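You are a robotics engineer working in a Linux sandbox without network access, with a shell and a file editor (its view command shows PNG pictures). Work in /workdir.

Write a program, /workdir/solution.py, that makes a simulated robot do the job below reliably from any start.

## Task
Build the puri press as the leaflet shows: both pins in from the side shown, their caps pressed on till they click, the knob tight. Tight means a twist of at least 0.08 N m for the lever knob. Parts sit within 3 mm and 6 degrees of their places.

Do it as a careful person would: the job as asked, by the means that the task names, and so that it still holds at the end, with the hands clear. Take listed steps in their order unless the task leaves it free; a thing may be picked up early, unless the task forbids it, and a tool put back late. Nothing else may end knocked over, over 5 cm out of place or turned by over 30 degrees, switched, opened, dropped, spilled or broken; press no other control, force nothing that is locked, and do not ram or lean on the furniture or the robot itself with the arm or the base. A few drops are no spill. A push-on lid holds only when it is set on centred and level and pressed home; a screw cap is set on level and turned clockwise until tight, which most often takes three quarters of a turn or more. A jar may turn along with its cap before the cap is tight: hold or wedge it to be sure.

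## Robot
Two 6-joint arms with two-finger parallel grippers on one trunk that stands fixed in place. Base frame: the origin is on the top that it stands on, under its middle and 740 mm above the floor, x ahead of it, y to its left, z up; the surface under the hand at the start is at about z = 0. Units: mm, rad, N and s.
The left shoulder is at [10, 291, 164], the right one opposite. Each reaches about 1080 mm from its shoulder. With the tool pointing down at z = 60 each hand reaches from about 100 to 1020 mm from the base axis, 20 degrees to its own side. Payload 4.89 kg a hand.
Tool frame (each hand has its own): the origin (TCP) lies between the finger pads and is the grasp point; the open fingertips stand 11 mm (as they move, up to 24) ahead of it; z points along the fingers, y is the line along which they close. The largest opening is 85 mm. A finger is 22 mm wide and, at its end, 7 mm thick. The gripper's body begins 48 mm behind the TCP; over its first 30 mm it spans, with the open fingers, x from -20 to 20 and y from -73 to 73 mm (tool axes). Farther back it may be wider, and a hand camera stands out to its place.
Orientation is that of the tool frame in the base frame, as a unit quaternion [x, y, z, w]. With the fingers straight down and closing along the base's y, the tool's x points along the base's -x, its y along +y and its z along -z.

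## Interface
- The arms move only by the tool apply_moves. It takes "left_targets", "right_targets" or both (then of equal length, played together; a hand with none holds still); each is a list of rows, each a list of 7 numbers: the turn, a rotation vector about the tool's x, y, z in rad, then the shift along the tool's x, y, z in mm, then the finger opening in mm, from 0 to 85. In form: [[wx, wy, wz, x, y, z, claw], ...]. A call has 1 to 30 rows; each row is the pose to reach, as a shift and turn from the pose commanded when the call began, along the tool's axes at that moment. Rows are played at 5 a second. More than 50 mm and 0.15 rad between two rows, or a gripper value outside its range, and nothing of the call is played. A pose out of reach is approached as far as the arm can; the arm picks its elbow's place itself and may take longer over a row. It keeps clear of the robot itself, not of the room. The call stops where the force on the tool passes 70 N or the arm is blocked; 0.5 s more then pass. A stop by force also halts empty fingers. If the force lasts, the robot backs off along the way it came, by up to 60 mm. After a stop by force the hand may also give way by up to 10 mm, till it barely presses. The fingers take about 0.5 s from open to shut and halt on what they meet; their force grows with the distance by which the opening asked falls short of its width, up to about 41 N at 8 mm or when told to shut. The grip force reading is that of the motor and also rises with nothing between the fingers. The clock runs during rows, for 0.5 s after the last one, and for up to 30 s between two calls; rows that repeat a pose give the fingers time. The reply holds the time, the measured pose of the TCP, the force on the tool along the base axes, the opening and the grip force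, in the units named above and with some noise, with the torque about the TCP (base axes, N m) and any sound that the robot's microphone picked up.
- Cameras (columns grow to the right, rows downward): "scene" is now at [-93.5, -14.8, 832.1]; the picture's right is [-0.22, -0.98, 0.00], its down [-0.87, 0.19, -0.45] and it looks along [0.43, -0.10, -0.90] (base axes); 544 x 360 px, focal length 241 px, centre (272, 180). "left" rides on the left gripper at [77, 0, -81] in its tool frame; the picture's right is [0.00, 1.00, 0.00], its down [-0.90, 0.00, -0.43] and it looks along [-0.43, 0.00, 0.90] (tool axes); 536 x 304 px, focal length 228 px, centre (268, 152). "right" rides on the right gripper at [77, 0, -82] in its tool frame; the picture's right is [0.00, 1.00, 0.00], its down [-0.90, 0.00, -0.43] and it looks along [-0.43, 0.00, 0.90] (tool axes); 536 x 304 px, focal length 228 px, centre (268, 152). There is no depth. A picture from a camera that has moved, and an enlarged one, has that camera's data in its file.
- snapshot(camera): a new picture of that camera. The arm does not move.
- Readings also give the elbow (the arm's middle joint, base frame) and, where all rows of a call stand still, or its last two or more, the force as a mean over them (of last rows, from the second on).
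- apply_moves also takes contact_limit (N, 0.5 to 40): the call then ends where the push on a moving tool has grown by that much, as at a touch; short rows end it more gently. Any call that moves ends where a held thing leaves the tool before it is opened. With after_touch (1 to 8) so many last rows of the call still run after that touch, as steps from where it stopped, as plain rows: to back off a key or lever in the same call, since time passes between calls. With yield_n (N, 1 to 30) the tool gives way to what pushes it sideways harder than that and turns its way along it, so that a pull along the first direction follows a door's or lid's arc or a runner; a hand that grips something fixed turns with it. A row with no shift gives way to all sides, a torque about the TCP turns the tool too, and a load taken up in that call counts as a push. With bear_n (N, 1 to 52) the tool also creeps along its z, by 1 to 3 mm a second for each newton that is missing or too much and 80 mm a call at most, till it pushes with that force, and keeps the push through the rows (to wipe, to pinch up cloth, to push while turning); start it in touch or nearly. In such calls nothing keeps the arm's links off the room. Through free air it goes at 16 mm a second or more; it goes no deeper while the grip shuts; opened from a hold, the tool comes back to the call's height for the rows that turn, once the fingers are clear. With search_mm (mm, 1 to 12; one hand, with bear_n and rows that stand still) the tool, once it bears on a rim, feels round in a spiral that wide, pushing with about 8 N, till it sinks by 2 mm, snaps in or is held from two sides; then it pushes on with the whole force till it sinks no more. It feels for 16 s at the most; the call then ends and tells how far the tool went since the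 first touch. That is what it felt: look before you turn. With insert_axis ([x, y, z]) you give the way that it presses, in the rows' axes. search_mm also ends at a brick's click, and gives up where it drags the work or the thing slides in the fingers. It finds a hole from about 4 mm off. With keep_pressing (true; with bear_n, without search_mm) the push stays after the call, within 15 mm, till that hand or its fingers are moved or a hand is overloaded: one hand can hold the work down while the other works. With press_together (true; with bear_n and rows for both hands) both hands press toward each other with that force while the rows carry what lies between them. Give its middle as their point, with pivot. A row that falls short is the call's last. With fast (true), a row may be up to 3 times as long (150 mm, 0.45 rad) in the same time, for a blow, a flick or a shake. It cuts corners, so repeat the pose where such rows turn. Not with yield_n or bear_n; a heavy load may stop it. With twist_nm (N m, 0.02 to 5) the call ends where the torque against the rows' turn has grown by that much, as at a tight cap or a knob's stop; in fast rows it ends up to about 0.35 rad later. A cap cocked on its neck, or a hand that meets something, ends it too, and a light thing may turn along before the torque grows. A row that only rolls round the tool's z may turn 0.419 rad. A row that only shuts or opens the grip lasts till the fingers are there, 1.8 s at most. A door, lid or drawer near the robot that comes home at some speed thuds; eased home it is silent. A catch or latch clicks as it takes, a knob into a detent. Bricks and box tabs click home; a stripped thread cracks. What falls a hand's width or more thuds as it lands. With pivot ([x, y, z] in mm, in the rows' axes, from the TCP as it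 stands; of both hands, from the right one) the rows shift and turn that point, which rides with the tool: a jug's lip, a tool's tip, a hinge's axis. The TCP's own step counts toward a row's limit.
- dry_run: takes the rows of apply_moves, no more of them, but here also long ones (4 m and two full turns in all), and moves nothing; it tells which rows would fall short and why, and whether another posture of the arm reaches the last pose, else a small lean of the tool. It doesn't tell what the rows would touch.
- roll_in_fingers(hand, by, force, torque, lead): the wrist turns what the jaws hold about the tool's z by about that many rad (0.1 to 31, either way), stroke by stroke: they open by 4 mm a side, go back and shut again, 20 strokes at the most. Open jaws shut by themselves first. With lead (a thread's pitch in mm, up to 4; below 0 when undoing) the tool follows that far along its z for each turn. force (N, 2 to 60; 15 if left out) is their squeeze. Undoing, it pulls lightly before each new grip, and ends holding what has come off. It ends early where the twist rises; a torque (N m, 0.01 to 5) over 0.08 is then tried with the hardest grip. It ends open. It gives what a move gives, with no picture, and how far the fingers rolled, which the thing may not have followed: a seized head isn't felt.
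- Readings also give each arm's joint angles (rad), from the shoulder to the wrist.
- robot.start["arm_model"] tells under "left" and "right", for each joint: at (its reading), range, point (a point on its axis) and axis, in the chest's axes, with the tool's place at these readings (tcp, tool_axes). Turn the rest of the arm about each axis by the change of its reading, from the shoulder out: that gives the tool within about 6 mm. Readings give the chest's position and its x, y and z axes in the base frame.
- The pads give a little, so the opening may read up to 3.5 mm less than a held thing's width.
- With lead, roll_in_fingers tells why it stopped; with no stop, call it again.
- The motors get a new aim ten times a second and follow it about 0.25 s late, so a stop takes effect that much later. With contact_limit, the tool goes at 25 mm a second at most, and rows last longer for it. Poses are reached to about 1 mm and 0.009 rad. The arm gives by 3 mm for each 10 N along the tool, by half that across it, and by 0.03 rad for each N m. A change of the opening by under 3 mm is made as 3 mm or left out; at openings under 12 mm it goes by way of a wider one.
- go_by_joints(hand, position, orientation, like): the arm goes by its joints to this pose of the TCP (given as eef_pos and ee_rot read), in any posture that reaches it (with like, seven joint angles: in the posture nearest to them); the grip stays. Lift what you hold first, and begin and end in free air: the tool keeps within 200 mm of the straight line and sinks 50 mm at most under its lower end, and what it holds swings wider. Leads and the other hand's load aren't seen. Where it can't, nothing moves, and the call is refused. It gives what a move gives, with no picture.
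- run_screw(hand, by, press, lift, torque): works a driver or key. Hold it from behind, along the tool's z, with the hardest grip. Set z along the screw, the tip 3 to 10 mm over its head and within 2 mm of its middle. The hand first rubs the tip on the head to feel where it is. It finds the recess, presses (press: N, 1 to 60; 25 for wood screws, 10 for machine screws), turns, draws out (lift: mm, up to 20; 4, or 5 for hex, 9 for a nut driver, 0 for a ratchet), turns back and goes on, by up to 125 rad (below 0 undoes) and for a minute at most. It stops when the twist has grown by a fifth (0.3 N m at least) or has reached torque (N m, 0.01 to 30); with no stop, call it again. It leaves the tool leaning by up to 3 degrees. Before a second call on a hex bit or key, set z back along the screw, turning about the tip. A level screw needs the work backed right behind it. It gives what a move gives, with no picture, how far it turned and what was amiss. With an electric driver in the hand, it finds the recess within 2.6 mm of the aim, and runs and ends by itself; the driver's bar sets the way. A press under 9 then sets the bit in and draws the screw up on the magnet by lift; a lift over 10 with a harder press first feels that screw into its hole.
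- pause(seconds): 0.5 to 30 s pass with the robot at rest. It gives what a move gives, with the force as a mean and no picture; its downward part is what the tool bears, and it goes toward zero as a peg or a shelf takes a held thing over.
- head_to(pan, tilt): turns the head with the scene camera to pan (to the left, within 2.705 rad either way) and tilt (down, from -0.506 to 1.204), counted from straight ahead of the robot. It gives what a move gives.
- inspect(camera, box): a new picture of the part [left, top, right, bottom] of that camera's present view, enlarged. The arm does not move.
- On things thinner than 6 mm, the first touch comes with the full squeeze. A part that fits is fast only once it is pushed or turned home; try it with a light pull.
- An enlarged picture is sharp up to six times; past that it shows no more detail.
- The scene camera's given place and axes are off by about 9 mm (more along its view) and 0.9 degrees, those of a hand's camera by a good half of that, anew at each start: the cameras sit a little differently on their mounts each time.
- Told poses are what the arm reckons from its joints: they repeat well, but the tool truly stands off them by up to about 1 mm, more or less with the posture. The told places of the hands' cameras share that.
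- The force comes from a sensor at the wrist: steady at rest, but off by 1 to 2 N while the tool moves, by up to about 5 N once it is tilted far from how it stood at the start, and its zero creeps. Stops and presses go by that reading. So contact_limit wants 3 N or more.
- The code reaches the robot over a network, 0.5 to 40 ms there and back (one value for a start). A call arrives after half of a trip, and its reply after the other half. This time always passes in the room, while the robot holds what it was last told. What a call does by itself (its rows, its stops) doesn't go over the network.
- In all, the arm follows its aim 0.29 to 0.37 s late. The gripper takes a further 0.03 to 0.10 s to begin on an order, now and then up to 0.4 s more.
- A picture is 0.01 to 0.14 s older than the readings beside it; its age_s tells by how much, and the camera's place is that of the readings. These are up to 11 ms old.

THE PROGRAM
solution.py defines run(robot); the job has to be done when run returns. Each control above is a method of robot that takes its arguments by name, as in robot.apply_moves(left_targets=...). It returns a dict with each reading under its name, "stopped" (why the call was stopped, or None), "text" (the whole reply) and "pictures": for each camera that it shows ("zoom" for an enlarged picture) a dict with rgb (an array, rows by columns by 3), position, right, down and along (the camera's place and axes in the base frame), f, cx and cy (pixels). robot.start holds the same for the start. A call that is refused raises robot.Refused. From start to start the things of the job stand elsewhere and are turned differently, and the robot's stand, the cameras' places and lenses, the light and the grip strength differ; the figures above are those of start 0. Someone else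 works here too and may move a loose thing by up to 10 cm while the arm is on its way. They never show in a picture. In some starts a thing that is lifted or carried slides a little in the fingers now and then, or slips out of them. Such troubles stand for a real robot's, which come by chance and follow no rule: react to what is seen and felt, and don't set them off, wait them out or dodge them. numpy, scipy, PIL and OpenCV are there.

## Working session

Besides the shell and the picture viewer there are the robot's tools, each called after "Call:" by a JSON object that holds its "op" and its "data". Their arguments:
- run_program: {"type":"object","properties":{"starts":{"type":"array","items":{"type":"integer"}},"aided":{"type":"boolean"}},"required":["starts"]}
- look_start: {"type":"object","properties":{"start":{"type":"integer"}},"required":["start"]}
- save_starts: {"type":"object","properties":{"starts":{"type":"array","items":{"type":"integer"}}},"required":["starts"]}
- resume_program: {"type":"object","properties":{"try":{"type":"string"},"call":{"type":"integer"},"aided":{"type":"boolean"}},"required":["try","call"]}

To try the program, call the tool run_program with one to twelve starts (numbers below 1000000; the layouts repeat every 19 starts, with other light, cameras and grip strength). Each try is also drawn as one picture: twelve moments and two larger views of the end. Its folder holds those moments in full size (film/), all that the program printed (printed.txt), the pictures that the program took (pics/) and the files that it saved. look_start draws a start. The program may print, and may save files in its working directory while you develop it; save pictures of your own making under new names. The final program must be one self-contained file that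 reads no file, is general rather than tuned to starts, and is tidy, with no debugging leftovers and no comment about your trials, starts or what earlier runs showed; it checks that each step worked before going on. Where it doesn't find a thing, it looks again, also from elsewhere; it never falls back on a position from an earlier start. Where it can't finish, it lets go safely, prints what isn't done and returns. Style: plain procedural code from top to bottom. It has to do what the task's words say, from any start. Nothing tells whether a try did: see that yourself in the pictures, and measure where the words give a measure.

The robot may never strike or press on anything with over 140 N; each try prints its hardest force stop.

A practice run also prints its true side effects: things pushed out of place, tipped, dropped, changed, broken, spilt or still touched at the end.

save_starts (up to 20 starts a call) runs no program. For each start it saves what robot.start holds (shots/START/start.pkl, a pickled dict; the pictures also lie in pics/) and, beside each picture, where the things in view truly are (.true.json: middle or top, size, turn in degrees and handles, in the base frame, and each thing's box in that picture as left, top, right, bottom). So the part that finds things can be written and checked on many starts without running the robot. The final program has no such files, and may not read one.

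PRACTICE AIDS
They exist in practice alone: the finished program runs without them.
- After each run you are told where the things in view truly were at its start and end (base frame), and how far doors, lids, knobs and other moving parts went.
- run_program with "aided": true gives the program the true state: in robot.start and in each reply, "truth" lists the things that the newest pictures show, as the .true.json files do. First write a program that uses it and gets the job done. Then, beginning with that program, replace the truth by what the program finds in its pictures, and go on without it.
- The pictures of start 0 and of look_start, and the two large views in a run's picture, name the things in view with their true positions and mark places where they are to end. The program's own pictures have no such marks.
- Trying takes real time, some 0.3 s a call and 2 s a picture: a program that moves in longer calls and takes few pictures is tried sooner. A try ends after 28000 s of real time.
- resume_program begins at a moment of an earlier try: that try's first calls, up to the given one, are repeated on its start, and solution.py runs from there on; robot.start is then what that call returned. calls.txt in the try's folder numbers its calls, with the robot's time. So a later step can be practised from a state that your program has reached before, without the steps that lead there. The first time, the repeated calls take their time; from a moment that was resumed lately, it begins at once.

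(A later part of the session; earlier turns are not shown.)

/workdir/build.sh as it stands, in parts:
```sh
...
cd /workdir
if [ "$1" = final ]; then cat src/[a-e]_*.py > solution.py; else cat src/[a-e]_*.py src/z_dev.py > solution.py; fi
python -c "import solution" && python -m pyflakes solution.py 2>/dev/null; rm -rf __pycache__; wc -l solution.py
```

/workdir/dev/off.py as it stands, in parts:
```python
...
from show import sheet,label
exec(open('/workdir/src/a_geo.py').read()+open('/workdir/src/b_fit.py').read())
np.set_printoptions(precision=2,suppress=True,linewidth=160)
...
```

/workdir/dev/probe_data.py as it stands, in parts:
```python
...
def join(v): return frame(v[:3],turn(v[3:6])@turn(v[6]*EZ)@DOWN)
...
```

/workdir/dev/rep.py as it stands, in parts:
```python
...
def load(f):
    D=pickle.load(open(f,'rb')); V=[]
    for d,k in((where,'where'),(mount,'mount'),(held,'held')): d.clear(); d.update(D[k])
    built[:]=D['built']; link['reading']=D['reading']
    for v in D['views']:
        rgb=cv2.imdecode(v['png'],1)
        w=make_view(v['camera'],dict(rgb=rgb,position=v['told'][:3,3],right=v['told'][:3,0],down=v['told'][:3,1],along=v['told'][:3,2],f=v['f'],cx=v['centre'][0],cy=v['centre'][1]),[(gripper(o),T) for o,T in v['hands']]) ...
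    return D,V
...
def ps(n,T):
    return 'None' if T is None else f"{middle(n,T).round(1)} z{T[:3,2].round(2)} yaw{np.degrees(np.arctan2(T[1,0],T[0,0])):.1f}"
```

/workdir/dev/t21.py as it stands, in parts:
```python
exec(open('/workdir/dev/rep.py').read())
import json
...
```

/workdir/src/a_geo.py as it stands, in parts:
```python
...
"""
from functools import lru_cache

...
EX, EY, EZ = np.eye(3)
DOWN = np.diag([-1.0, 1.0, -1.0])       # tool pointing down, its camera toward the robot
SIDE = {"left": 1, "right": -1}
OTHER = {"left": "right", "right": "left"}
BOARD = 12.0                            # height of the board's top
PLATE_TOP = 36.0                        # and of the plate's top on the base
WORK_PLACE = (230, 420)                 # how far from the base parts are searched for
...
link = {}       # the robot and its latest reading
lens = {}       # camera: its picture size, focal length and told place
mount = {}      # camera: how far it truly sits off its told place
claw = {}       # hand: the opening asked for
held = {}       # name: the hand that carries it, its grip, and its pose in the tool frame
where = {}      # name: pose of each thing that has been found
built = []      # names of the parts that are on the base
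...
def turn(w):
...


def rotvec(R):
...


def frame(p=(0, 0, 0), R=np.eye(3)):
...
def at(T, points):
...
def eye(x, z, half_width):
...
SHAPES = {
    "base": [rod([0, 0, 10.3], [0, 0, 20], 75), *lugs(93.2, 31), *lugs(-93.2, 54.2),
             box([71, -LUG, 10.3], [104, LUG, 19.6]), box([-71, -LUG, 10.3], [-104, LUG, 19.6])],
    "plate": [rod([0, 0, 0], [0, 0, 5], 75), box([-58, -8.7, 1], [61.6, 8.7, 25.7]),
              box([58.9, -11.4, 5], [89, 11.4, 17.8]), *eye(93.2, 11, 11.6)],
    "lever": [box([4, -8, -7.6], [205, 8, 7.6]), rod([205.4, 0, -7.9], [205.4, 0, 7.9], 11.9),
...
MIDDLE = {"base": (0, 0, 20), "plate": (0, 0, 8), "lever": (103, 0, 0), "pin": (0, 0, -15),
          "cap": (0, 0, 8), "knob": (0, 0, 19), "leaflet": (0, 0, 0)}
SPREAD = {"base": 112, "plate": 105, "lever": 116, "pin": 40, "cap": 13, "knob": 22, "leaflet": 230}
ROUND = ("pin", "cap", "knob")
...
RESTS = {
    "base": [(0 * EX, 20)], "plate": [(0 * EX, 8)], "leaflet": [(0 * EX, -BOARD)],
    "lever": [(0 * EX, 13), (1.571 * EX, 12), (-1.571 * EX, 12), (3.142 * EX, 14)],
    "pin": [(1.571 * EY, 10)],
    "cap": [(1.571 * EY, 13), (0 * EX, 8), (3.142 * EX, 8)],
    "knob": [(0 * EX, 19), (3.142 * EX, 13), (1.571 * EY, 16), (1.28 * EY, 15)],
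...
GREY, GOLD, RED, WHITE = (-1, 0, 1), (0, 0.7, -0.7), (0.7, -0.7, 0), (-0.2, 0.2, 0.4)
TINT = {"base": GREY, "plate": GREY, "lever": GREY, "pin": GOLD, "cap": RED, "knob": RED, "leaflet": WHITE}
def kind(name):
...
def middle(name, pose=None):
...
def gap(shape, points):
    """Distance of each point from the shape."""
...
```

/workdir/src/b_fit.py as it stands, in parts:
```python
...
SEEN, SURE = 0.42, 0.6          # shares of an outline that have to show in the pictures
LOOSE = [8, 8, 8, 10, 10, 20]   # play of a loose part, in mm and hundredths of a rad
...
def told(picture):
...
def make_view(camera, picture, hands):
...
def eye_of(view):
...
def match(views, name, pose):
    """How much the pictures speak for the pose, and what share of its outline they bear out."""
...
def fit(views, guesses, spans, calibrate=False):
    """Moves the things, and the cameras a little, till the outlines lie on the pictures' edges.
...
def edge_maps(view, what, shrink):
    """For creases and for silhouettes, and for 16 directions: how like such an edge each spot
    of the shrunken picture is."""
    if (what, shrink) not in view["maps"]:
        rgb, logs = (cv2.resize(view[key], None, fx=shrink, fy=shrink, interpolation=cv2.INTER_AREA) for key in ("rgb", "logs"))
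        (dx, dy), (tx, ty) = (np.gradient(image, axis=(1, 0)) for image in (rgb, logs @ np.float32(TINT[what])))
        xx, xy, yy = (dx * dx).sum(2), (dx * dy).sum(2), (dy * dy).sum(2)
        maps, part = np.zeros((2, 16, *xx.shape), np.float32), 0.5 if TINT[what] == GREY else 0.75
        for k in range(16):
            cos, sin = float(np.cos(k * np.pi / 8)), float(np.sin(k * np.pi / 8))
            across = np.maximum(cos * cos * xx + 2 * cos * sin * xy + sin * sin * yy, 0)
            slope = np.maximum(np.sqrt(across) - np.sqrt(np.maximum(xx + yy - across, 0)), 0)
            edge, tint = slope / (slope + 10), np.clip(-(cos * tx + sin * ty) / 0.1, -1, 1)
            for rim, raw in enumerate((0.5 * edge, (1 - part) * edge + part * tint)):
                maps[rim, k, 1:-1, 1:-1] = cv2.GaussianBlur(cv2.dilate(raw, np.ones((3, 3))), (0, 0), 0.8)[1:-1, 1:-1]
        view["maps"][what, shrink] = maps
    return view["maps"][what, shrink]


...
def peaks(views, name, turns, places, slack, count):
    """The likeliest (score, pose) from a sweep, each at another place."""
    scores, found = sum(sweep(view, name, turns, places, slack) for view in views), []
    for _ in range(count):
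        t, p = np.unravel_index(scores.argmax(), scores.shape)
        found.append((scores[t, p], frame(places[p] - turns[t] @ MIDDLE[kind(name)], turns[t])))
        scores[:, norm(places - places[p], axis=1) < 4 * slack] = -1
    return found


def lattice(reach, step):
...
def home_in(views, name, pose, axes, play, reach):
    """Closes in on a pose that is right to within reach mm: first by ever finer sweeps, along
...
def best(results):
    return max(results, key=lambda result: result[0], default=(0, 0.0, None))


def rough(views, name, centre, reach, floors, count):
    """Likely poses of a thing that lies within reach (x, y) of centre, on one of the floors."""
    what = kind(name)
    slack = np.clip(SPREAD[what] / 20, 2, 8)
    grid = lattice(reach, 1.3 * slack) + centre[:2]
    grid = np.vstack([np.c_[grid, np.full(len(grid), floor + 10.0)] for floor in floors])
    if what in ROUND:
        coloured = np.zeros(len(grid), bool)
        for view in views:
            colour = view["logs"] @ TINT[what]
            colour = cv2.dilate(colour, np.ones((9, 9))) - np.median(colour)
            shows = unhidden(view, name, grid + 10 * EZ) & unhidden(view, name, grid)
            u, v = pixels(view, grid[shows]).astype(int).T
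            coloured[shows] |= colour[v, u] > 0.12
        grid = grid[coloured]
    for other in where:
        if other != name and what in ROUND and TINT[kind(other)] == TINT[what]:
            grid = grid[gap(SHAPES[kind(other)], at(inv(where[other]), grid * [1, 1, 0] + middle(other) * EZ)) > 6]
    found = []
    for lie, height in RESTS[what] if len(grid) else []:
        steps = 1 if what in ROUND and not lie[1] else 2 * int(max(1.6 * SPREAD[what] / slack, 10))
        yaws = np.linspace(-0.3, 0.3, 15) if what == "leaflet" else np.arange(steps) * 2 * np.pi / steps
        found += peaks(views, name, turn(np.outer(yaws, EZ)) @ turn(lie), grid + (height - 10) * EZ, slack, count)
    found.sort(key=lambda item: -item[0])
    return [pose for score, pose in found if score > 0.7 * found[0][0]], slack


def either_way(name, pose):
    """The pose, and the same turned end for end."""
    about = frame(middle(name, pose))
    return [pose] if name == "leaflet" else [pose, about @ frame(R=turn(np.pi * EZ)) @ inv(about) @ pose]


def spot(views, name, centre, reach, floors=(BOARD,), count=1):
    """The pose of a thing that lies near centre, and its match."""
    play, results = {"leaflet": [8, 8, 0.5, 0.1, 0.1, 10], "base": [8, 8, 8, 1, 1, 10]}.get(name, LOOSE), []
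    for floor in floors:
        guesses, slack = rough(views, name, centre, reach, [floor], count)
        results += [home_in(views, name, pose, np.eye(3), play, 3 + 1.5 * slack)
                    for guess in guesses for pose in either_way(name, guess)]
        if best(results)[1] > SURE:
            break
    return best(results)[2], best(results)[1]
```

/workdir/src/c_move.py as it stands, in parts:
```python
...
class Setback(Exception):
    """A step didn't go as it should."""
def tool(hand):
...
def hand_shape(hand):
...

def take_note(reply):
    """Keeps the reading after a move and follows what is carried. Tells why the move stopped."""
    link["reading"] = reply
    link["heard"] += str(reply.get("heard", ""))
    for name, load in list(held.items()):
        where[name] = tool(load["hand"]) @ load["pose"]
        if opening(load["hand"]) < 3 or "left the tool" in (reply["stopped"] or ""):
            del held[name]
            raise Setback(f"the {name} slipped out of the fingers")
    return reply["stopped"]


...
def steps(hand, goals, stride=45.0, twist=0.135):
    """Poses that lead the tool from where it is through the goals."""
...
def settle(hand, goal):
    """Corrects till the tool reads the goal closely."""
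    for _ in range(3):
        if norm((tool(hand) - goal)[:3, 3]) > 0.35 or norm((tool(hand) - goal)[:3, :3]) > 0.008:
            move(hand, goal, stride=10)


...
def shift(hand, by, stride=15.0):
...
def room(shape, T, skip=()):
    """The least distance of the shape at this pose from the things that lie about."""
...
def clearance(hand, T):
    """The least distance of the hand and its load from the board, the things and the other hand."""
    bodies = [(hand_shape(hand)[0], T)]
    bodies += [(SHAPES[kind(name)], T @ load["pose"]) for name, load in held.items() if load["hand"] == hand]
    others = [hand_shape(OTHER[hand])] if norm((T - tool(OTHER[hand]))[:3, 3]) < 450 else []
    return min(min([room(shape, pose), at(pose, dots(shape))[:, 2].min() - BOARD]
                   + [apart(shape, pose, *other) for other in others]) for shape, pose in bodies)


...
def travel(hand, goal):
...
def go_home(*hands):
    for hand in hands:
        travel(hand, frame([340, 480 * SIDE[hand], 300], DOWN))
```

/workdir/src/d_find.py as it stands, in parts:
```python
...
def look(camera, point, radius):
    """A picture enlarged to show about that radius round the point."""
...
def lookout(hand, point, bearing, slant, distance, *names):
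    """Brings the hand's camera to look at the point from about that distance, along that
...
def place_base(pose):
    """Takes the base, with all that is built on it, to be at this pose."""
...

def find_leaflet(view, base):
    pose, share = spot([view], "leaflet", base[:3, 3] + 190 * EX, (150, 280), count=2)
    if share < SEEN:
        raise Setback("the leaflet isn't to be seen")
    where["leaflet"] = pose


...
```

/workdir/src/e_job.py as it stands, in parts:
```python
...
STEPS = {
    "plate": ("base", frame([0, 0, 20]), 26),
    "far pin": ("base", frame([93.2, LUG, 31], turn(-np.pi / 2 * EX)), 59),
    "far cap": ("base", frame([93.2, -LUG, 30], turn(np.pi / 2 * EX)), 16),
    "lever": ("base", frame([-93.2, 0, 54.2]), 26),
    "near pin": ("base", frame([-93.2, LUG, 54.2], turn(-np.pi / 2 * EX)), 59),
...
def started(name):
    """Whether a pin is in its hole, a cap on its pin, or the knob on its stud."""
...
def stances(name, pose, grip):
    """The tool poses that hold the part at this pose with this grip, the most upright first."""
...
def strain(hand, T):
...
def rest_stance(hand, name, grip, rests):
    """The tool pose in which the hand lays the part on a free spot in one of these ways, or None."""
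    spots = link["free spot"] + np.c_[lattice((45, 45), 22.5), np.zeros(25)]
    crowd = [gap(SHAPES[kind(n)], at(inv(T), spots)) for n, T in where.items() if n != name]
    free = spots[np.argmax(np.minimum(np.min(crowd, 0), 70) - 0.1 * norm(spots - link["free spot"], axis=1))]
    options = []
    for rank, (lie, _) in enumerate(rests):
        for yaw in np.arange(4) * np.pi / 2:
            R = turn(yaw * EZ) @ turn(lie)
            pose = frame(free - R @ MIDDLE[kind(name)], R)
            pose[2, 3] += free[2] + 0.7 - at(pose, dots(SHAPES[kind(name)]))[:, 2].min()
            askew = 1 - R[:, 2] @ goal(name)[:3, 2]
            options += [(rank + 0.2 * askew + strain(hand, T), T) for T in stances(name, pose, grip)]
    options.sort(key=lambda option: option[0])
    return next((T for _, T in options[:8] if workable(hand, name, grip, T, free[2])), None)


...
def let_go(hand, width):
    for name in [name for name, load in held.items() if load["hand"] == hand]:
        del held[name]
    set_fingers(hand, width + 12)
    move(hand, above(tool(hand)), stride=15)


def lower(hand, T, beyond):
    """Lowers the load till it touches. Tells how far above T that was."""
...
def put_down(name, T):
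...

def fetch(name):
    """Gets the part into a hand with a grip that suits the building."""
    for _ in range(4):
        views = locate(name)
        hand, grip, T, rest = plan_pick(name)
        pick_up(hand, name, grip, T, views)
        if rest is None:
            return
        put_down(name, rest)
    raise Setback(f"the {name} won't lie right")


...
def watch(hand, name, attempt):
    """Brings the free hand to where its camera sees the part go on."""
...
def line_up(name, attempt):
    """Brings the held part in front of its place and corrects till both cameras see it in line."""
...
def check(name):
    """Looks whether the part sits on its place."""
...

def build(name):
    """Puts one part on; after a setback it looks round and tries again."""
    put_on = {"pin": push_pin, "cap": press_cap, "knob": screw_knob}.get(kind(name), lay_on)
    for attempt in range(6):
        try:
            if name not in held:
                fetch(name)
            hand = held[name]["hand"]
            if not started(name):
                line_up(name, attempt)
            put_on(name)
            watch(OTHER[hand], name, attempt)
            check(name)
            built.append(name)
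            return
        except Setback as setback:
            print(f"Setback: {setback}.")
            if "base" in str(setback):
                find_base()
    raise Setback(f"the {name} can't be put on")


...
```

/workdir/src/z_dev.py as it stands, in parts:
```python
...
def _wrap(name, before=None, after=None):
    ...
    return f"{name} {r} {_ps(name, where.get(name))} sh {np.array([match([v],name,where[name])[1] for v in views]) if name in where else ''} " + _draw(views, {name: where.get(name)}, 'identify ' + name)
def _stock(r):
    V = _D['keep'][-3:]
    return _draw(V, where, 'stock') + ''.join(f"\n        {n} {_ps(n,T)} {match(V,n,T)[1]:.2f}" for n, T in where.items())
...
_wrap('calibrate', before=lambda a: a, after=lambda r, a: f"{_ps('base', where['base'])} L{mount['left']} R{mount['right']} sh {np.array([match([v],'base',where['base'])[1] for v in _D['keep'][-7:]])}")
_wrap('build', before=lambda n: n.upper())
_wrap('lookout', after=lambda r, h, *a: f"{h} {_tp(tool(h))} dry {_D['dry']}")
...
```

View /workdir/pics/m.png

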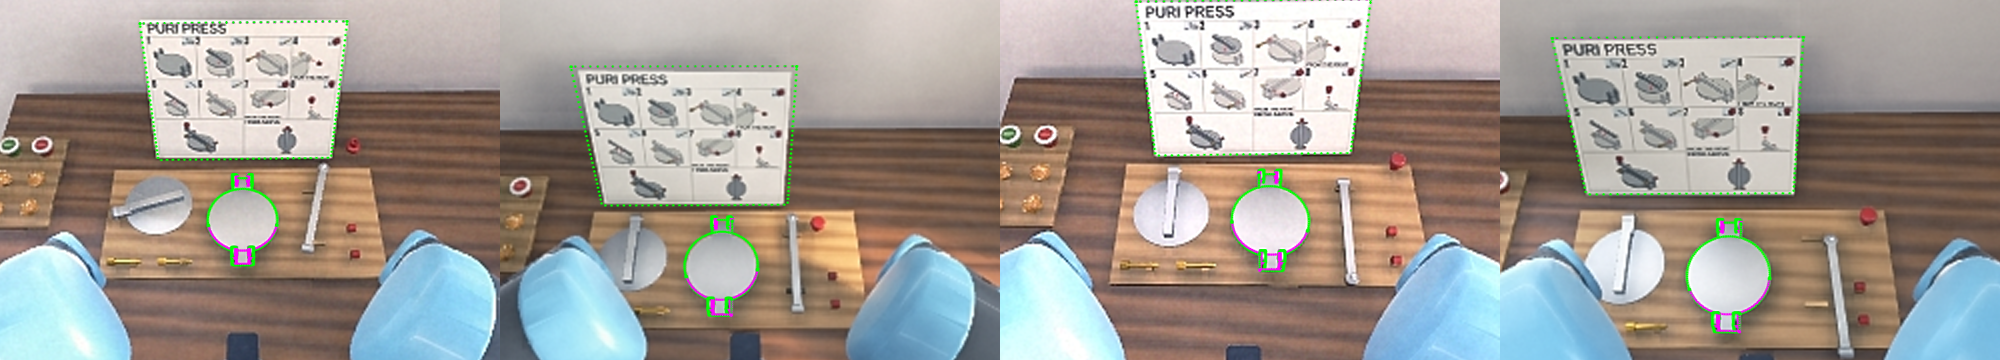

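```bash
cd /workdir; python - <<'EOF'
import re
def sub(f,a,b,n=1):
    s=open(f).read(); assert s.count(a)>=1,(f,a); s=s.replace(a,b) if n==0 else s.replace(a,b,n); open(f,'w').write(s)
B='src/b_fit.py'
sub(B,"""        maps, part = np.zeros((2, 16, *xx.shape), np.float32), 0.5 if TINT[what] == GREY else 0.75""",
"""        maps, part = np.zeros((2, 16, *xx.shape), np.int8), 0.5 if TINT[what] == GREY else 0.75""")
sub(B,"""                maps[rim, k, 1:-1, 1:-1] = cv2.GaussianBlur(cv2.dilate(raw, np.ones((3, 3))), (0, 0), 0.8)[1:-1, 1:-1]""",
"""                wide = cv2.GaussianBlur(cv2.dilate(raw, np.ones((3, 3))), (0, 0), 0.8)
                maps[rim, k, 1:-1, 1:-1] = 120 * wide[1:-1, 1:-1]""")
sub(B,"""< 4 * slack] = -1""","""< 4 * slack] = -np.inf""")
sub(B,"""def rough(views, name, centre, reach, floors, count):""",
'''def clashes(name, pose):
    """Whether a loose thing at this pose would be inside another thing."""
    cores = at(pose, [part["T"][:3, 3] for part in SHAPES[kind(name)]])
    return any(gap(SHAPES[kind(other)], at(inv(T), cores)).min() < -3 for other, T in where.items() if other != name)


def rough(views, name, centre, reach, floors, count):''')
sub(B,"""        found += peaks(views, name, turn(np.outer(yaws, EZ)) @ turn(lie), grid + (height - 10) * EZ, slack, count)
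""","""        likely = peaks(views, name, turn(np.outer(yaws, EZ)) @ turn(lie), grid + (height - 10) * EZ, slack, count + 8)
        found += [(score, pose) for score, pose in likely if score > 0 and not clashes(name, pose)][:count]
""")
sub(B,'''def either_way(name, pose):
    """The pose, and the same turned end for end."""
    about = frame(middle(name, pose))
    return [pose] if name == "leaflet" else [pose, about @ frame(R=turn(np.pi * EZ)) @ inv(about) @ pose]
''','''def either_way(name, pose):
    """The pose, and the same turned end for end."""
    about = frame(MIDDLE[kind(name)])
    flipped = pose @ about @ frame(R=turn(np.pi * (EX if kind(name) in ROUND else EZ))) @ inv(about)
    return [pose] if name == "leaflet" else [pose, flipped]
''')
sub(B,'''    play, results = {"leaflet": [8, 8, 0.5, 0.1, 0.1, 10], "base": [8, 8, 8, 1, 1, 10]}.get(name, LOOSE), []
    for floor in floors:
        guesses, slack = rough(views, name, centre, reach, [floor], count)
        results += [home_in(views, name, pose, np.eye(3), play, 3 + 1.5 * slack)
                    for guess in guesses for pose in either_way(name, guess)]
        if best(results)[1] > SURE:
            break
    return best(results)[2], best(results)[1]
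''','''    play, results = [8, 8, 8, 1, 1, 10] if name in ("base", "leaflet") else LOOSE, []
    for floor in floors:
        guesses, slack = rough(views, name, centre, reach, [floor], count)
        results += [home_in(views, name, pose, np.eye(3), play, 3 + 1.5 * slack)
                    for guess in guesses for pose in either_way(name, guess)]
        results = [result for result in results if not clashes(name, result[2])]
        if best(results)[1] > SURE:
            break
    return best(results)
''')
sub(B,'''    """The pose of a thing that lies near centre, and its match."""''','''    """The match and the pose of a thing that lies near centre."""''')
sub(B,"default=(0, 0.0, None))","default=(-np.inf, 0.0, None))")

C='src/c_move.py'
sub(C,"""    for _ in range(3):
        if norm((tool(hand) - goal)[:3, 3]) > 0.35 or norm((tool(hand) - goal)[:3, :3]) > 0.008:""",
"""    for _ in range(2):
        if norm((tool(hand) - goal)[:3, 3]) > 0.5 or norm((tool(hand) - goal)[:3, :3]) > 0.012:""")
sub(C,'''def take_note(reply):''','''def loads(hand):
    return [name for name, load in held.items() if load["hand"] == hand]


def take_note(reply):''')
sub(C,'''    bodies += [(SHAPES[kind(name)], T @ load["pose"]) for name, load in held.items() if load["hand"] == hand]''',
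'''    bodies += [(SHAPES[kind(name)], T @ held[name]["pose"]) for name in loads(hand)]''')
sub(C,'''    for hand in hands:
        travel(hand, frame([340, 480 * SIDE[hand], 300], DOWN))''','''    for hand in hands:
        if not loads(hand):
            travel(hand, frame([340, 480 * SIDE[hand], 300], DOWN))''')

D='src/d_find.py'
s=open(D).read()
i=s.index('def find_leaflet'); 
s=s[:i]+'''def find(views, name, centre, reach, count=1):
    """The pose of a thing that has to be in the pictures."""
    _, share, pose = spot(views, name, centre, reach, count=count)
    if share < 0.7 * SEEN:
        raise Setback(f"the {name} isn't to be seen")
    return pose


def calibrate(attempt):
    """Finds the base and the leaflet, and works out from several views of the base how the
    cameras sit on their mounts."""
    where.clear()
    mount.update({camera: np.zeros(6) for camera in mount})
    go_home(*SIDE)
    take_note(link["robot"].head_to(pan=0.15 * np.sin(2.0 * attempt), tilt=1.1))
    picture = link["robot"].snapshot(camera="scene")["pictures"]["scene"]
    lens["scene"]["place"] = told(picture)
    wide = make_view("scene", picture, [hand_shape(hand) for hand in SIDE])
    views = [look("scene", np.array([350, 0, 20]), 280)]
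    point = middle("base", find(views, "base", np.array([330, 0, 20]), (220, 330), 2 + attempt))
    where["leaflet"] = find([wide], "leaflet", point + 190 * EX, (150, 280), 2)
    for hand, side in SIDE.items():
        for bearing, slant, distance, radius in ((0, 0.3, 250, 130), (-1.57, 0.8, 230, 100), (1.57, 0.35, 220, 100)):
            lookout(hand, point, side * bearing + 0.2 * attempt, slant, distance)
            views.append(look(hand, point, radius))
        go_home(hand)
    alone = [find([view], "base", point, (45, 45)) for view in views]
    guess = frame([*np.mean(alone, 0)[:2, 3], BOARD], turn(rotvec(alone[1][:3, :3]) * EZ))
    for view, pose in zip(views, alone):
        off = inv(view["told"]) @ guess @ inv(pose) @ eye_of(view)
        view["off"] = np.r_[off[:3, 3], 100 * rotvec(off[:3, :3])]
    play = [10, 10, 1, 0.1, 0.1, 5]
    where.update(fit(views, {"base": (guess, np.eye(3), play)}, [1.5, 1, 1, 0.6, 0.6, 0.5], calibrate=True))
    if min(match([view], "base", where["base"])[1] for view in views) < SEEN:
        raise Setback("the views of the base don't agree")
    where["leaflet"] = find([wide], "leaflet", middle("leaflet"), (50, 50), 2)


def overview(veer):
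    """Wide pictures of the work place from the empty hands and from the head."""
    centre, views = middle("base"), []
    go_home(*SIDE)
    for hand, side in SIDE.items():
        if not loads(hand):
            lookout(hand, centre + 170 * side * EY, -side * veer, 0.1 + 0.4 * min(veer, 1), 400)
            views.append(look(hand, centre + 170 * side * EY, 400))
            go_home(hand)
    return views + [look("scene", centre + 40 * EX, 260)]


def take_stock(veer):
    """Finds where the base and the loose parts roughly lie, the big ones first."""
    views = overview(veer)
    if home_in(views, "base", where["base"], np.eye(3), [2, 2, 1, 0.2, 0.2, 2], 0)[1] < SEEN:
        known = dict(where)
        where.clear()
        _, share, pose = spot(views, "base", middle("base", known["base"]), (130, 130), count=2)
        where.update(known)
        if share > SEEN:
            place_base(frame([*pose[:2, 3], BOARD], turn(rotvec(pose[:3, :3]) * EZ)))
    for name in sorted(STEPS, key=lambda name: -SPREAD[kind(name)]):
        if name not in built and name not in held:
            results = [home_in(views, name, where[name], np.eye(3), [2, 2, 2, 3, 3, 3], 0)] if name in where else []
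            if best(results)[1] < SEEN + 0.1:
                floors = (BOARD, 0) if kind(name) in ROUND else (BOARD,)
                results.append(spot(views, name, middle("base") + 40 * EX, WORK_PLACE, floors, count=2))
            if best(results)[1] > 0.7 * SEEN:
                where[name] = best(results)[2]


def identify(views, name, point, reach):
    """Whether the pictures show the thing where it should be, or else within reach of the point."""
    results = []
    if name in where:
        floors = [middle(name)[2] - RESTS[kind(name)][0][1]] if middle(name)[2] > 40 else []
        results += [home_in(views, name, where[name], np.eye(3), LOOSE, near) for near in (0, 6)]
    else:
        floors = [PLATE_TOP] if norm((point - middle("base"))[:2]) < 120 else []
    if best(results)[1] < SURE + 0.1:
        results.append(spot(views, name, point, (reach, reach), [BOARD, 0] + floors))
    if best(results)[2] is not None:
        results += [home_in(views, name, pose, np.eye(3), LOOSE, 0) for pose in either_way(name, best(results)[2])]
    _, share, pose = best(results)
    if share < (SURE if kind(name) == "cap" else SEEN):
        return False
    where[name] = pose
    return True


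def nearer_hand(point):
    return "left" if point[1] > middle("base")[1] else "right"


def study(name, point):
    """Looks closely for the thing from two sides. Gives the pictures if it is there."""
    hand, radius, views = nearer_hand(point), SPREAD[kind(name)] + 20, []
    go_home(OTHER[hand])
    for bearing in (SIDE[hand] * 1.3, -SIDE[hand] * 0.8):
        lookout(hand, point, bearing, 0.55, 200 + radius / 2, name)
        views.append(look(hand, point, radius))
    return views if identify(views, name, point, 25) else None


def locate(name):
    """Finds a loose part exactly, and searches for it if it isn't where it was."""
    views = name in where and study(name, middle(name))
    for veer in (0.0, 1.0, 2.2):
        if not views:
            where.pop(name, None)
            floors = (BOARD, 0, PLATE_TOP)
            guesses, _ = rough(overview(veer), name, middle("base") + 40 * EX, WORK_PLACE, floors, 2)
            for guess in guesses[:3]:
                views = views or study(name, middle(name, guess))
    if not views:
        raise Setback(f"the {name} isn't to be found")
    return views


'''
open(D,'w').write(s)

E='src/e_job.py'
sub(E,'''    for name in [name for name, load in held.items() if load["hand"] == hand]:
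        del held[name]''','''    for name in loads(hand):
        del held[name]''')
sub(E,'''            options += [(rank + 0.2 * askew + strain(hand, T), T) for T in stances(name, pose, grip)]''',
'''            if room(SHAPES[kind(name)], pose, [name]) > 3:
                options += [(rank + 0.2 * askew + strain(hand, T), T) for T in stances(name, pose, grip)]''')
sub(E,'''    spots = link["free spot"] + np.c_[lattice((45, 45), 22.5), np.zeros(25)]''','''    spots = link["free spot"] + lattice((45, 45, 0), 22.5)''')
sub(E,'''def fetch(name):''','''def lay_aside(name):
    hand = held[name]["hand"]
    go_home(OTHER[hand])
    rest = rest_stance(hand, name, held[name]["grip"], RESTS[kind(name)])
    if rest is None:
        raise Setback(f"there is nowhere to lay the {name}")
    put_down(name, rest)


def fetch(name):''')
s=open(E).read(); i=s.index('def build(name)')
s=s[:i]+'''def build(name, attempt):
    """Puts one part on. On a further attempt it first looks round, and now and then grips anew."""
    if attempt:
        take_stock(0.5 * (attempt % 3))
    if name in held and attempt % 2 == 0:
        lay_aside(name)
    if name not in held:
        fetch(name)
    hand = held[name]["hand"]
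    if not started(name):
        line_up(name, attempt)
    {"pin": push_pin, "cap": press_cap, "knob": screw_knob}.get(kind(name), lay_on)(name)
    watch(OTHER[hand], name, attempt)
    check(name)
    built.append(name)


def prepare(attempt):
    """Finds everything. The place of the plate, which is the first to go, serves to lay parts on."""
    calibrate(attempt)
    take_stock(0.5 * attempt)
    if "plate" not in where:
        raise Setback("the plate isn't to be seen")
    link["free spot"] = middle("plate") * [1, 1, 0] + BOARD * EZ


def persist(step, attempts):
    """Tries a step till it works. Tells whether it did."""
    for attempt in range(attempts):
        try:
            step(attempt)
            return True
        except (Setback, link["robot"].Refused) as setback:
            print(f"Setback: {setback}.")
    return False


def clear_hands(attempt):
    """Lays down what is still held, at worst right where it is, and takes the hands away."""
    for name in list(held):
        hand, width = held[name]["hand"], held[name]["grip"]["width"]
        if attempt == 0:
            lay_aside(name)
        else:
            lower(hand, tool(hand), tool(hand)[2, 3])
            let_go(hand, width)
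    for hand in SIDE:
        if attempt:
            shift(hand, 40 * EZ)
        go_home(hand)


def run(robot):
    link.update(robot=robot, reading=robot.start, heard="")
    for camera, picture in robot.start["pictures"].items():
        place = inv(tool(camera)) @ told(picture) if camera in SIDE else told(picture)
        lens[camera] = dict(place=place, f=picture["f"], centre=np.array([picture["cx"], picture["cy"]]))
        mount[camera] = np.zeros(6)
    claw.update(left=85, right=85)
    for hand, side in SIDE.items():
        high = frame([*tool(hand)[:2, 3], max(tool(hand)[2, 3], 370)], tool(hand)[:3, :3])
        play({hand: steps(hand, [high, frame([340, 480 * side, 370], DOWN)])})
    if persist(prepare, 4):
        for name in STEPS:
            if not persist(partial(build, name), 8):
                break
    persist(clear_hands, 3)
    missing = [name for name in STEPS if name not in built]
    print(f"Not done: {', '.join(missing)}." if missing else "The press is built.")
'''
open(E,'w').write(s)
sub('src/a_geo.py',"from functools import lru_cache","from functools import lru_cache, partial")
Z='src/z_dev.py'
sub(Z,"def _stock(r):","def _stock(r, veer):")
sub(Z,"_wrap('build', before=lambda n: n.upper())","_wrap('build', before=lambda n, a: f'{n.upper()} {a}')")
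EOF
./build.sh
cat > dev/t22.py <<'EOF'
exec(open('/workdir/dev/rep.py').read())
import resource
for f in sorted(glob.glob('/workdir/runs/01[34]_*/s000.pkl')):
    D,V=load(f); overview=lambda v:V; t=time.time(); take_stock(0); print(f[14:],round(time.time()-t),'s',resource.getrusage(0).ru_maxrss//1024)
    for n,T in where.items(): print('   ',n,ps(n,T),round(match(V,n,T)[1],2))
for f in sorted(glob.glob('/workdir/runs/01[34]_*/s*.pkl')):
    D=pickle.load(open(f,'rb'))
    if D['call']!='identify' or kind(D['args'][0])!='cap': continue
    D,V=load(f); n=D['args'][0]; t=time.time()
    print(f[14:],identify(V,*D['args']),ps(n,where[n]),round(time.time()-t,1))
EOF
python dev/t22.py; python dev/t21.py 2>&1 | tail -3
```

```text
1429 solution.py
014_start27/s000.pkl 49 s 212
    leaflet [511.8  -6.3   0.3] z[-0.  0.  1.] yaw0.3 0.63
    base [332.3  -0.8  32.1] z[0. 0. 1.] yaw-0.0 0.67
    lever [ 362.9 -162.5   26.7] z[0.01 0.01 1.  ] yaw-14.6 0.66
    plate [379.3 187.5  16.8] z[-0.    0.01  1.  ] yaw106.6 0.72
    far pin [237.  246.3  25.5] z[ 0.02  1.   -0.01] yaw-91.5 0.69
    near pin [237.4 141.7  26.1] z[-0.    1.    0.01] yaw90.2 0.65
    knob [ 539.5 -270.9   12.8] z[ 0.05 -0.02 -1.  ] yaw25.0 0.72
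    far cap [ 309.4 -233.6   30.8] z[-1.    0.04 -0.09] yaw-3.6 0.61
    near cap [ 250.  -234.    28.3] z[ 0.04  1.   -0.03] yaw-92.6 0.66
014_start35/s000.pkl 47 s 213
    leaflet [503.7 -17.7   0.7] z[0. 0. 1.] yaw1.4 0.36
    base [332.3 -50.5  32.4] z[-0. -0.  1.] yaw-0.1 0.63
    lever [ 314.3 -198.1   28.3] z[-0.01 -0.01  1.  ] yaw179.2 0.72
    plate [356.1 144.9  18. ] z[-0.   -0.01  1.  ] yaw0.0 0.67
    far pin [236.7 196.2  25.9] z[0.01 1.   0.01] yaw89.6 0.63
    near pin [237.5  92.1  26.3] z[-0.  1.  0.] yaw90.2 0.64
    knob [ 468.  -315.8   30.8] z[-0.03  0.02  1.  ] yaw6.3 0.78
    far cap [ 309.7 -283.2   30.3] z[ 0.99 -0.04  0.1 ] yaw-3.4 0.6
    near cap [ 250.1 -283.4   28.3] z[0.01 1.   0.01] yaw90.3 0.65
014_start40/s000.pkl 62 s 223
    leaflet [414.5 134.1   0.7] z[ 0. -0.  1.] yaw0.3 0.57
    base [231.5  50.5  31.9] z[-0.  0.  1.] yaw0.1 0.6
    lever [ 198.5 -144.    18.3] z[-0.    0.01  1.  ] yaw2.8 0.54
    plate [255.3 246.6  16.4] z[ 0.01 -0.01  1.  ] yaw0.4 0.56
    far pin [135.5 192.9  26. ] z[-0.01  1.    0.  ] yaw90.6 0.63
    near pin [135.4 296.6  26.5] z[-0.01  1.    0.01] yaw90.7 0.39
    knob [ 347.4 -212.3   29.5] z[-0.04  0.04  1.  ] yaw-21.8 0.72
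    far cap [ 208.6 -182.8   30.8] z[-0.99  0.   -0.1 ] yaw-0.8 0.64
    near cap [ 149.1 -183.6   26.8] z[0.03 1.   0.  ] yaw89.2 0.57
014_start27/s013.pkl False [ 537.  -269.4   27.7] z[ 0.18 -0.1   0.98] yaw24.9 4.8
014_start27/s014.pkl False [ 535.7 -269.3   30.3] z[0.17 0.11 0.98] yaw108.6 6.0
014_start27/s015.pkl False [ 536.2 -268.    30.1] z[ 0.07 -0.23  0.97] yaw10.7 5.5
014_start27/s016.pkl False [ 536.2 -269.3   29.7] z[0.17 0.12 0.98] yaw120.1 5.4
014_start27/s017.pkl False [ 536.2 -268.2   29.7] z[ 0.11 -0.19  0.98] yaw16.2 5.9
014_start27/s018.pkl False [ 536.1 -268.    30.4] z[ 0.04 -0.24  0.97] yaw4.1 7.5
014_start35/s011.pkl True [ 309.8 -283.2   28.5] z[-0.   -1.   -0.02] yaw89.5 2.9
014_start35/s012.pkl True [ 309.8 -283.1   28.7] z[-0.   -1.   -0.02] yaw89.5 0.7
014_start35/s026.pkl True [ 249.7 -283.    28.5] z[ 0.01 -1.   -0.02] yaw90.7 2.8
014_start35/s027.pkl True [ 249.7 -283.2   28.4] z[ 0.01 -1.   -0.03] yaw90.5 5.0
    t=time.time(); g,s=spot([z],'base',np.array([330,0,20]),(220,330),count=2)
                   ^^^
ValueError: too many values to unpack (expected 2)
```

Call:
{"op": "run_program", "data": {"starts": [38,46,59,44,41,24], "aided": true}}

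```text
start 38: the program ran to its end; ended at 678 s after 438 calls; force stops 0; side effects: none; picture: runs/015_start38/film.png
truly, at the start (base frame, mm): press plate middle [375.0, 150.0, 25.0], turned 82.0 degrees; press lever middle [343.0, -205.0, 33.0], turned -90.0 degrees; hinge pin middle [237.0, 193.0, 26.0], turned -85.0 degrees; hinge pin middle [237.0, 89.0, 26.0], turned -85.0 degrees; lever knob middle [361.0, -325.0, 28.0], turned 124.0 degrees; puri press leaflet middle [599.0, -74.0, 133.0], turned -90.0 degrees; red chutney pot middle [528.0, 421.0, 26.0], turned -90.0 degrees; egg pakoda middle [444.0, 421.0, 25.0], turned -60.0 degrees; press base middle [332.0, -50.0, 45.0], turned -90.0 degrees; small bamboo board middle [340.0, -50.0, 13.0], turned -90.0 degrees; egg pakoda middle [368.0, 421.0, 25.0], turned 160.0 degrees; platter middle [450.0, 460.0, 6.0], turned -90.0 degrees; green chutney pot middle [528.0, 499.0, 26.0], turned -90.0 degrees; egg pakoda middle [444.0, 499.0, 25.0], turned -130.0 degrees
truly, at the end (base frame, mm): press plate middle [346.0, -52.0, 45.0], turned -89.0 degrees; press lever middle [341.0, -53.0, 71.0], turned -89.0 degrees; hinge pin middle [424.0, -48.0, 42.0], turned -1.0 degrees; lever knob middle [442.0, -52.0, 90.0], turned 158.0 degrees; pin cap middle [425.0, -81.0, 42.0], turned 1.0 degrees; egg pakoda middle [368.0, 499.0, 25.0], turned 90.0 degrees; egg pakoda middle [368.0, 421.0, 25.0], turned 160.0 degrees; egg pakoda middle [444.0, 499.0, 25.0], turned -130.0 degrees; egg pakoda middle [444.0, 421.0, 25.0], turned -60.0 degrees; platter middle [450.0, 460.0, 6.0], turned -90.0 degrees; green chutney pot middle [528.0, 499.0, 26.0], turned -90.0 degrees; red chutney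 pot middle [528.0, 421.0, 26.0], turned -90.0 degrees
The press is built.

start 46: the program ran to its end; ended at 671 s after 974 calls; force stops 0; side effects: none; picture: runs/015_start46/film.png
truly, at the start (base frame, mm): press plate middle [374.0, 200.0, 25.0], turned 17.0 degrees; press lever middle [362.0, -161.0, 33.0], turned -105.0 degrees; hinge pin middle [237.0, 243.0, 26.0], turned -85.0 degrees; hinge pin middle [237.0, 139.0, 26.0], turned -85.0 degrees; lever knob middle [537.0, -268.0, 16.0], turned 108.0 degrees; pin cap middle [249.0, -233.0, 28.0], turned 0.0 degrees; pin cap middle [309.0, -233.0, 28.0], turned 0.0 degrees; puri press leaflet middle [608.0, -5.0, 133.0], turned -91.0 degrees; red chutney pot middle [528.0, 471.0, 26.0], turned -90.0 degrees; press base middle [332.0, 0.0, 45.0], turned -90.0 degrees; small bamboo board middle [340.0, 0.0, 13.0], turned -90.0 degrees; egg pakoda middle [444.0, 471.0, 25.0], turned -60.0 degrees; egg pakoda middle [368.0, 471.0, 25.0], turned 160.0 degrees; platter middle [450.0, 510.0, 6.0], turned -90.0 degrees
truly, at the end (base frame, mm): press plate middle [345.0, -1.0, 45.0], turned -90.0 degrees; press lever middle [343.0, -1.0, 71.0], turned -90.0 degrees; lever knob middle [537.0, -268.0, 16.0], turned 108.0 degrees; pin cap middle [239.0, -31.0, 65.0], turned 0.0 degrees; egg pakoda middle [368.0, 471.0, 25.0], turned 160.0 degrees; egg pakoda middle [368.0, 549.0, 25.0], turned 90.0 degrees; egg pakoda middle [444.0, 471.0, 25.0], turned -60.0 degrees; egg pakoda middle [444.0, 549.0, 25.0], turned -130.0 degrees; platter middle [450.0, 510.0, 6.0], turned -90.0 degrees; red chutney pot middle [528.0, 471.0, 26.0], turned -90.0 degrees; green chutney pot middle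 [528.0, 549.0, 26.0], turned -90.0 degrees
Setback: the plate isn't where it was.
Setback: no hand can get at the knob.
Setback: no hand can get at the knob.
Setback: no hand can get at the knob.
Setback: no hand can get at the knob.
Setback: no hand can get at the knob.
Setback: no hand can get at the knob.
Setback: no hand can get at the knob.
Setback: no hand can get at the knob.
Not done: knob.

start 59: the program ran to its end; ended at 767 s after 528 calls; force stops 0; side effects: none; picture: runs/015_start59/film.png
truly, at the start (base frame, mm): press plate middle [269.0, 245.0, 25.0], turned -90.0 degrees; press lever middle [200.0, -143.0, 25.0], turned -87.0 degrees; hinge pin middle [137.0, 189.0, 26.0], turned -85.0 degrees; lever knob middle [347.0, -211.0, 28.0], turned -108.0 degrees; pin cap middle [149.0, -183.0, 28.0], turned 0.0 degrees; puri press leaflet middle [510.0, 134.0, 133.0], turned -90.0 degrees; red chutney pot middle [428.0, 521.0, 26.0], turned -90.0 degrees; egg pakoda middle [344.0, 521.0, 25.0], turned -60.0 degrees; green chutney pot middle [428.0, 599.0, 26.0], turned -90.0 degrees
truly, at the end (base frame, mm): press plate middle [247.0, 48.0, 45.0], turned -92.0 degrees; press lever middle [200.0, -143.0, 25.0], turned -87.0 degrees; lever knob middle [347.0, -211.0, 28.0], turned -108.0 degrees; pin cap middle [149.0, -183.0, 28.0], turned 0.0 degrees; egg pakoda middle [344.0, 521.0, 25.0], turned -60.0 degrees; egg pakoda middle [268.0, 521.0, 25.0], turned 160.0 degrees; red chutney pot middle [428.0, 521.0, 26.0], turned -90.0 degrees; egg pakoda middle [344.0, 599.0, 25.0], turned -130.0 degrees; platter middle [350.0, 560.0, 6.0], turned -90.0 degrees; egg pakoda middle [268.0, 599.0, 25.0], turned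 90.0 degrees; green chutney pot middle [428.0, 599.0, 26.0], turned -90.0 degrees; puri press leaflet middle [510.0, 134.0, 133.0], turned -90.0 degrees
Setback: the far pin doesn't sit right.
Setback: the fingers met something on their way to the lever.
Setback: the fingers met something on their way to the lever.
Setback: the fingers met something on their way to the lever.
Setback: the fingers met something on their way to the lever.
Setback: the fingers met something on their way to the lever.
Setback: the fingers met something on their way to the lever.
Setback: the fingers met something on their way to the lever.
Setback: the fingers met something on their way to the lever.
Not done: lever, near pin, near cap, knob.

start 44: the program ran to its end; ended at 913 s after 770 calls; force stops 0; side effects: none; picture: runs/015_start44/film.png
truly, at the start (base frame, mm): press plate middle [250.0, 145.0, 25.0], turned -8.0 degrees; press lever middle [243.0, -205.0, 33.0], turned -90.0 degrees; hinge pin middle [137.0, 193.0, 26.0], turned -85.0 degrees; hinge pin middle [137.0, 89.0, 26.0], turned -85.0 degrees; lever knob middle [262.0, -330.0, 28.0], turned 12.0 degrees; puri press leaflet middle [513.0, -59.0, 133.0], turned -90.0 degrees; red chutney pot middle [428.0, 421.0, 26.0], turned -90.0 degrees; press base middle [232.0, -50.0, 45.0], turned -90.0 degrees
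truly, at the end (base frame, mm): press plate middle [246.0, -50.0, 45.0], turned -90.0 degrees; press lever middle [243.0, -50.0, 71.0], turned -89.0 degrees; lever knob middle [345.0, -48.0, 90.0], turned 67.0 degrees; pin cap middle [325.0, -81.0, 42.0], turned 1.0 degrees; egg pakoda middle [344.0, 499.0, 25.0], turned -130.0 degrees; egg pakoda middle [344.0, 421.0, 25.0], turned -60.0 degrees; egg pakoda middle [268.0, 499.0, 25.0], turned 90.0 degrees; green chutney pot middle [428.0, 499.0, 26.0], turned -90.0 degrees; red chutney pot middle [428.0, 421.0, 26.0], turned -90.0 degrees; platter middle [350.0, 460.0, 6.0], turned -90.0 degrees
Setback: no hand can get at the far cap.
Setback: the right camera has nowhere to look from.
Setback: the right hand didn't get where it was sent.
Setback: no hand can get at the near cap.
Setback: no hand can get at the near cap.
Setback: the knob isn't where it was.
The press is built.

start 41: the program ran to its end; ended at 680 s after 449 calls; force stops 0; side effects: none; picture: runs/015_start41/film.png
truly, at the start (base frame, mm): press plate middle [369.0, 95.0, 25.0], turned -90.0 degrees; press lever middle [292.0, -384.0, 25.0], turned -86.0 degrees; hinge pin middle [237.0, 143.0, 26.0], turned -85.0 degrees; hinge pin middle [237.0, 39.0, 26.0], turned -85.0 degrees; lever knob middle [327.0, -220.0, 28.0], turned 169.0 degrees; pin cap middle [249.0, -333.0, 28.0], turned 0.0 degrees; pin cap middle [309.0, -333.0, 28.0], turned 0.0 degrees; puri press leaflet middle [603.0, -168.0, 133.0], turned -87.0 degrees; press base middle [332.0, -100.0, 45.0], turned -90.0 degrees; small bamboo board middle [340.0, -100.0, 13.0], turned -90.0 degrees; red chutney pot middle [528.0, 371.0, 26.0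], turned -90.0 degrees; egg pakoda middle [444.0, 371.0, 25.0], turned -60.0 degrees
truly, at the end (base frame, mm): press plate middle [346.0, -100.0, 45.0], turned -89.0 degrees; press lever middle [342.0, -101.0, 71.0], turned -90.0 degrees; hinge pin middle [425.0, -96.0, 42.0], turned -179.0 degrees; lever knob middle [443.0, -101.0, 90.0], turned -163.0 degrees; pin cap middle [239.0, -131.0, 66.0], turned 0.0 degrees; pin cap middle [425.0, -130.0, 42.0], turned 1.0 degrees; egg pakoda middle [368.0, 449.0, 25.0], turned 90.0 degrees; egg pakoda middle [444.0, 449.0, 25.0], turned -130.0 degrees; egg pakoda middle [368.0, 371.0, 25.0], turned 160.0 degrees; egg pakoda middle [444.0, 371.0, 25.0], turned -60.0 degrees; platter middle [450.0, 410.0, 6.0], turned -90.0 degrees; green chutney pot middle [528.0, 449.0, 26.0], turned -90.0 degrees; red chutney pot middle [528.0, 371.0, 26.0], turned -90.0 degrees
The press is built.

start 24: the program ran to its end; ended at 494 s after 536 calls; force stops 0; side effects: none; picture: runs/015_start24/film.png
truly, at the start (base frame, mm): press plate middle [365.0, 180.0, 25.0], turned 75.0 degrees; press lever middle [300.0, -193.0, 32.0], turned 103.0 degrees; hinge pin middle [237.0, 193.0, 26.0], turned -85.0 degrees; hinge pin middle [237.0, 89.0, 26.0], turned -85.0 degrees; lever knob middle [450.0, -224.0, 28.0], turned -61.0 degrees; puri press leaflet middle [600.0, -44.0, 133.0], turned -93.0 degrees; red chutney pot middle [528.0, 421.0, 26.0], turned -90.0 degrees; egg pakoda middle [444.0, 421.0, 25.0], turned -60.0 degrees; press base middle [332.0, -50.0, 45.0], turned -90.0 degrees; egg pakoda middle [368.0, 421.0, 25.0], turned 160.0 degrees
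truly, at the end (base frame, mm): press plate middle [348.0, -48.0, 45.0], turned -88.0 degrees; press lever middle [294.0, -163.0, 22.0], turned 0.0 degrees; hinge pin middle [237.0, 88.0, 26.0], turned -1.0 degrees; lever knob middle [449.0, -234.0, 28.0], turned -65.0 degrees; pin cap middle [250.0, -283.0, 28.0], turned 0.0 degrees; press base middle [334.0, -49.0, 45.0], turned -88.0 degrees; small bamboo board middle [340.0, -50.0, 13.0], turned -90.0 degrees; egg pakoda middle [368.0, 499.0, 25.0], turned 90.0 degrees; egg pakoda middle [368.0, 421.0, 25.0], turned 160.0 degrees; egg pakoda middle [444.0, 499.0, 25.0], turned -130.0 degrees; egg pakoda middle [444.0, 421.0, 25.0], turned -60.0 degrees; platter middle [450.0, 460.0, 6.0], turned -90.0 degrees; puri press leaflet middle [600.0, -44.0, 133.0], turned -93.0 degrees; green chutney pot middle [528.0, 499.0, 26.0], turned -90.0 degrees; red chutney pot middle [528.0, 421.0, 26.0], turned -90.0 degrees
Setback: the far cap caught on its way in.
Setback: the right hand didn't get where it was sent.
Setback: the right hand didn't get where it was sent.
Setback: the right hand didn't get where it was sent.
Setback: the lever slipped out of the fingers.
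Setback: the right hand has no clear way.
Setback: the right hand has no clear way.
Setback: the right hand has no clear way.
Setback: the right hand has no clear way.
Setback: the right hand has no clear way.
Setback: the right hand has no clear way.
Setback: the right hand has no clear way.
Setback: the right hand has no clear way.
Setback: the right hand has no clear way.
Setback: the right hand has no clear way.
Not done: lever, near pin, near cap, knob.
```

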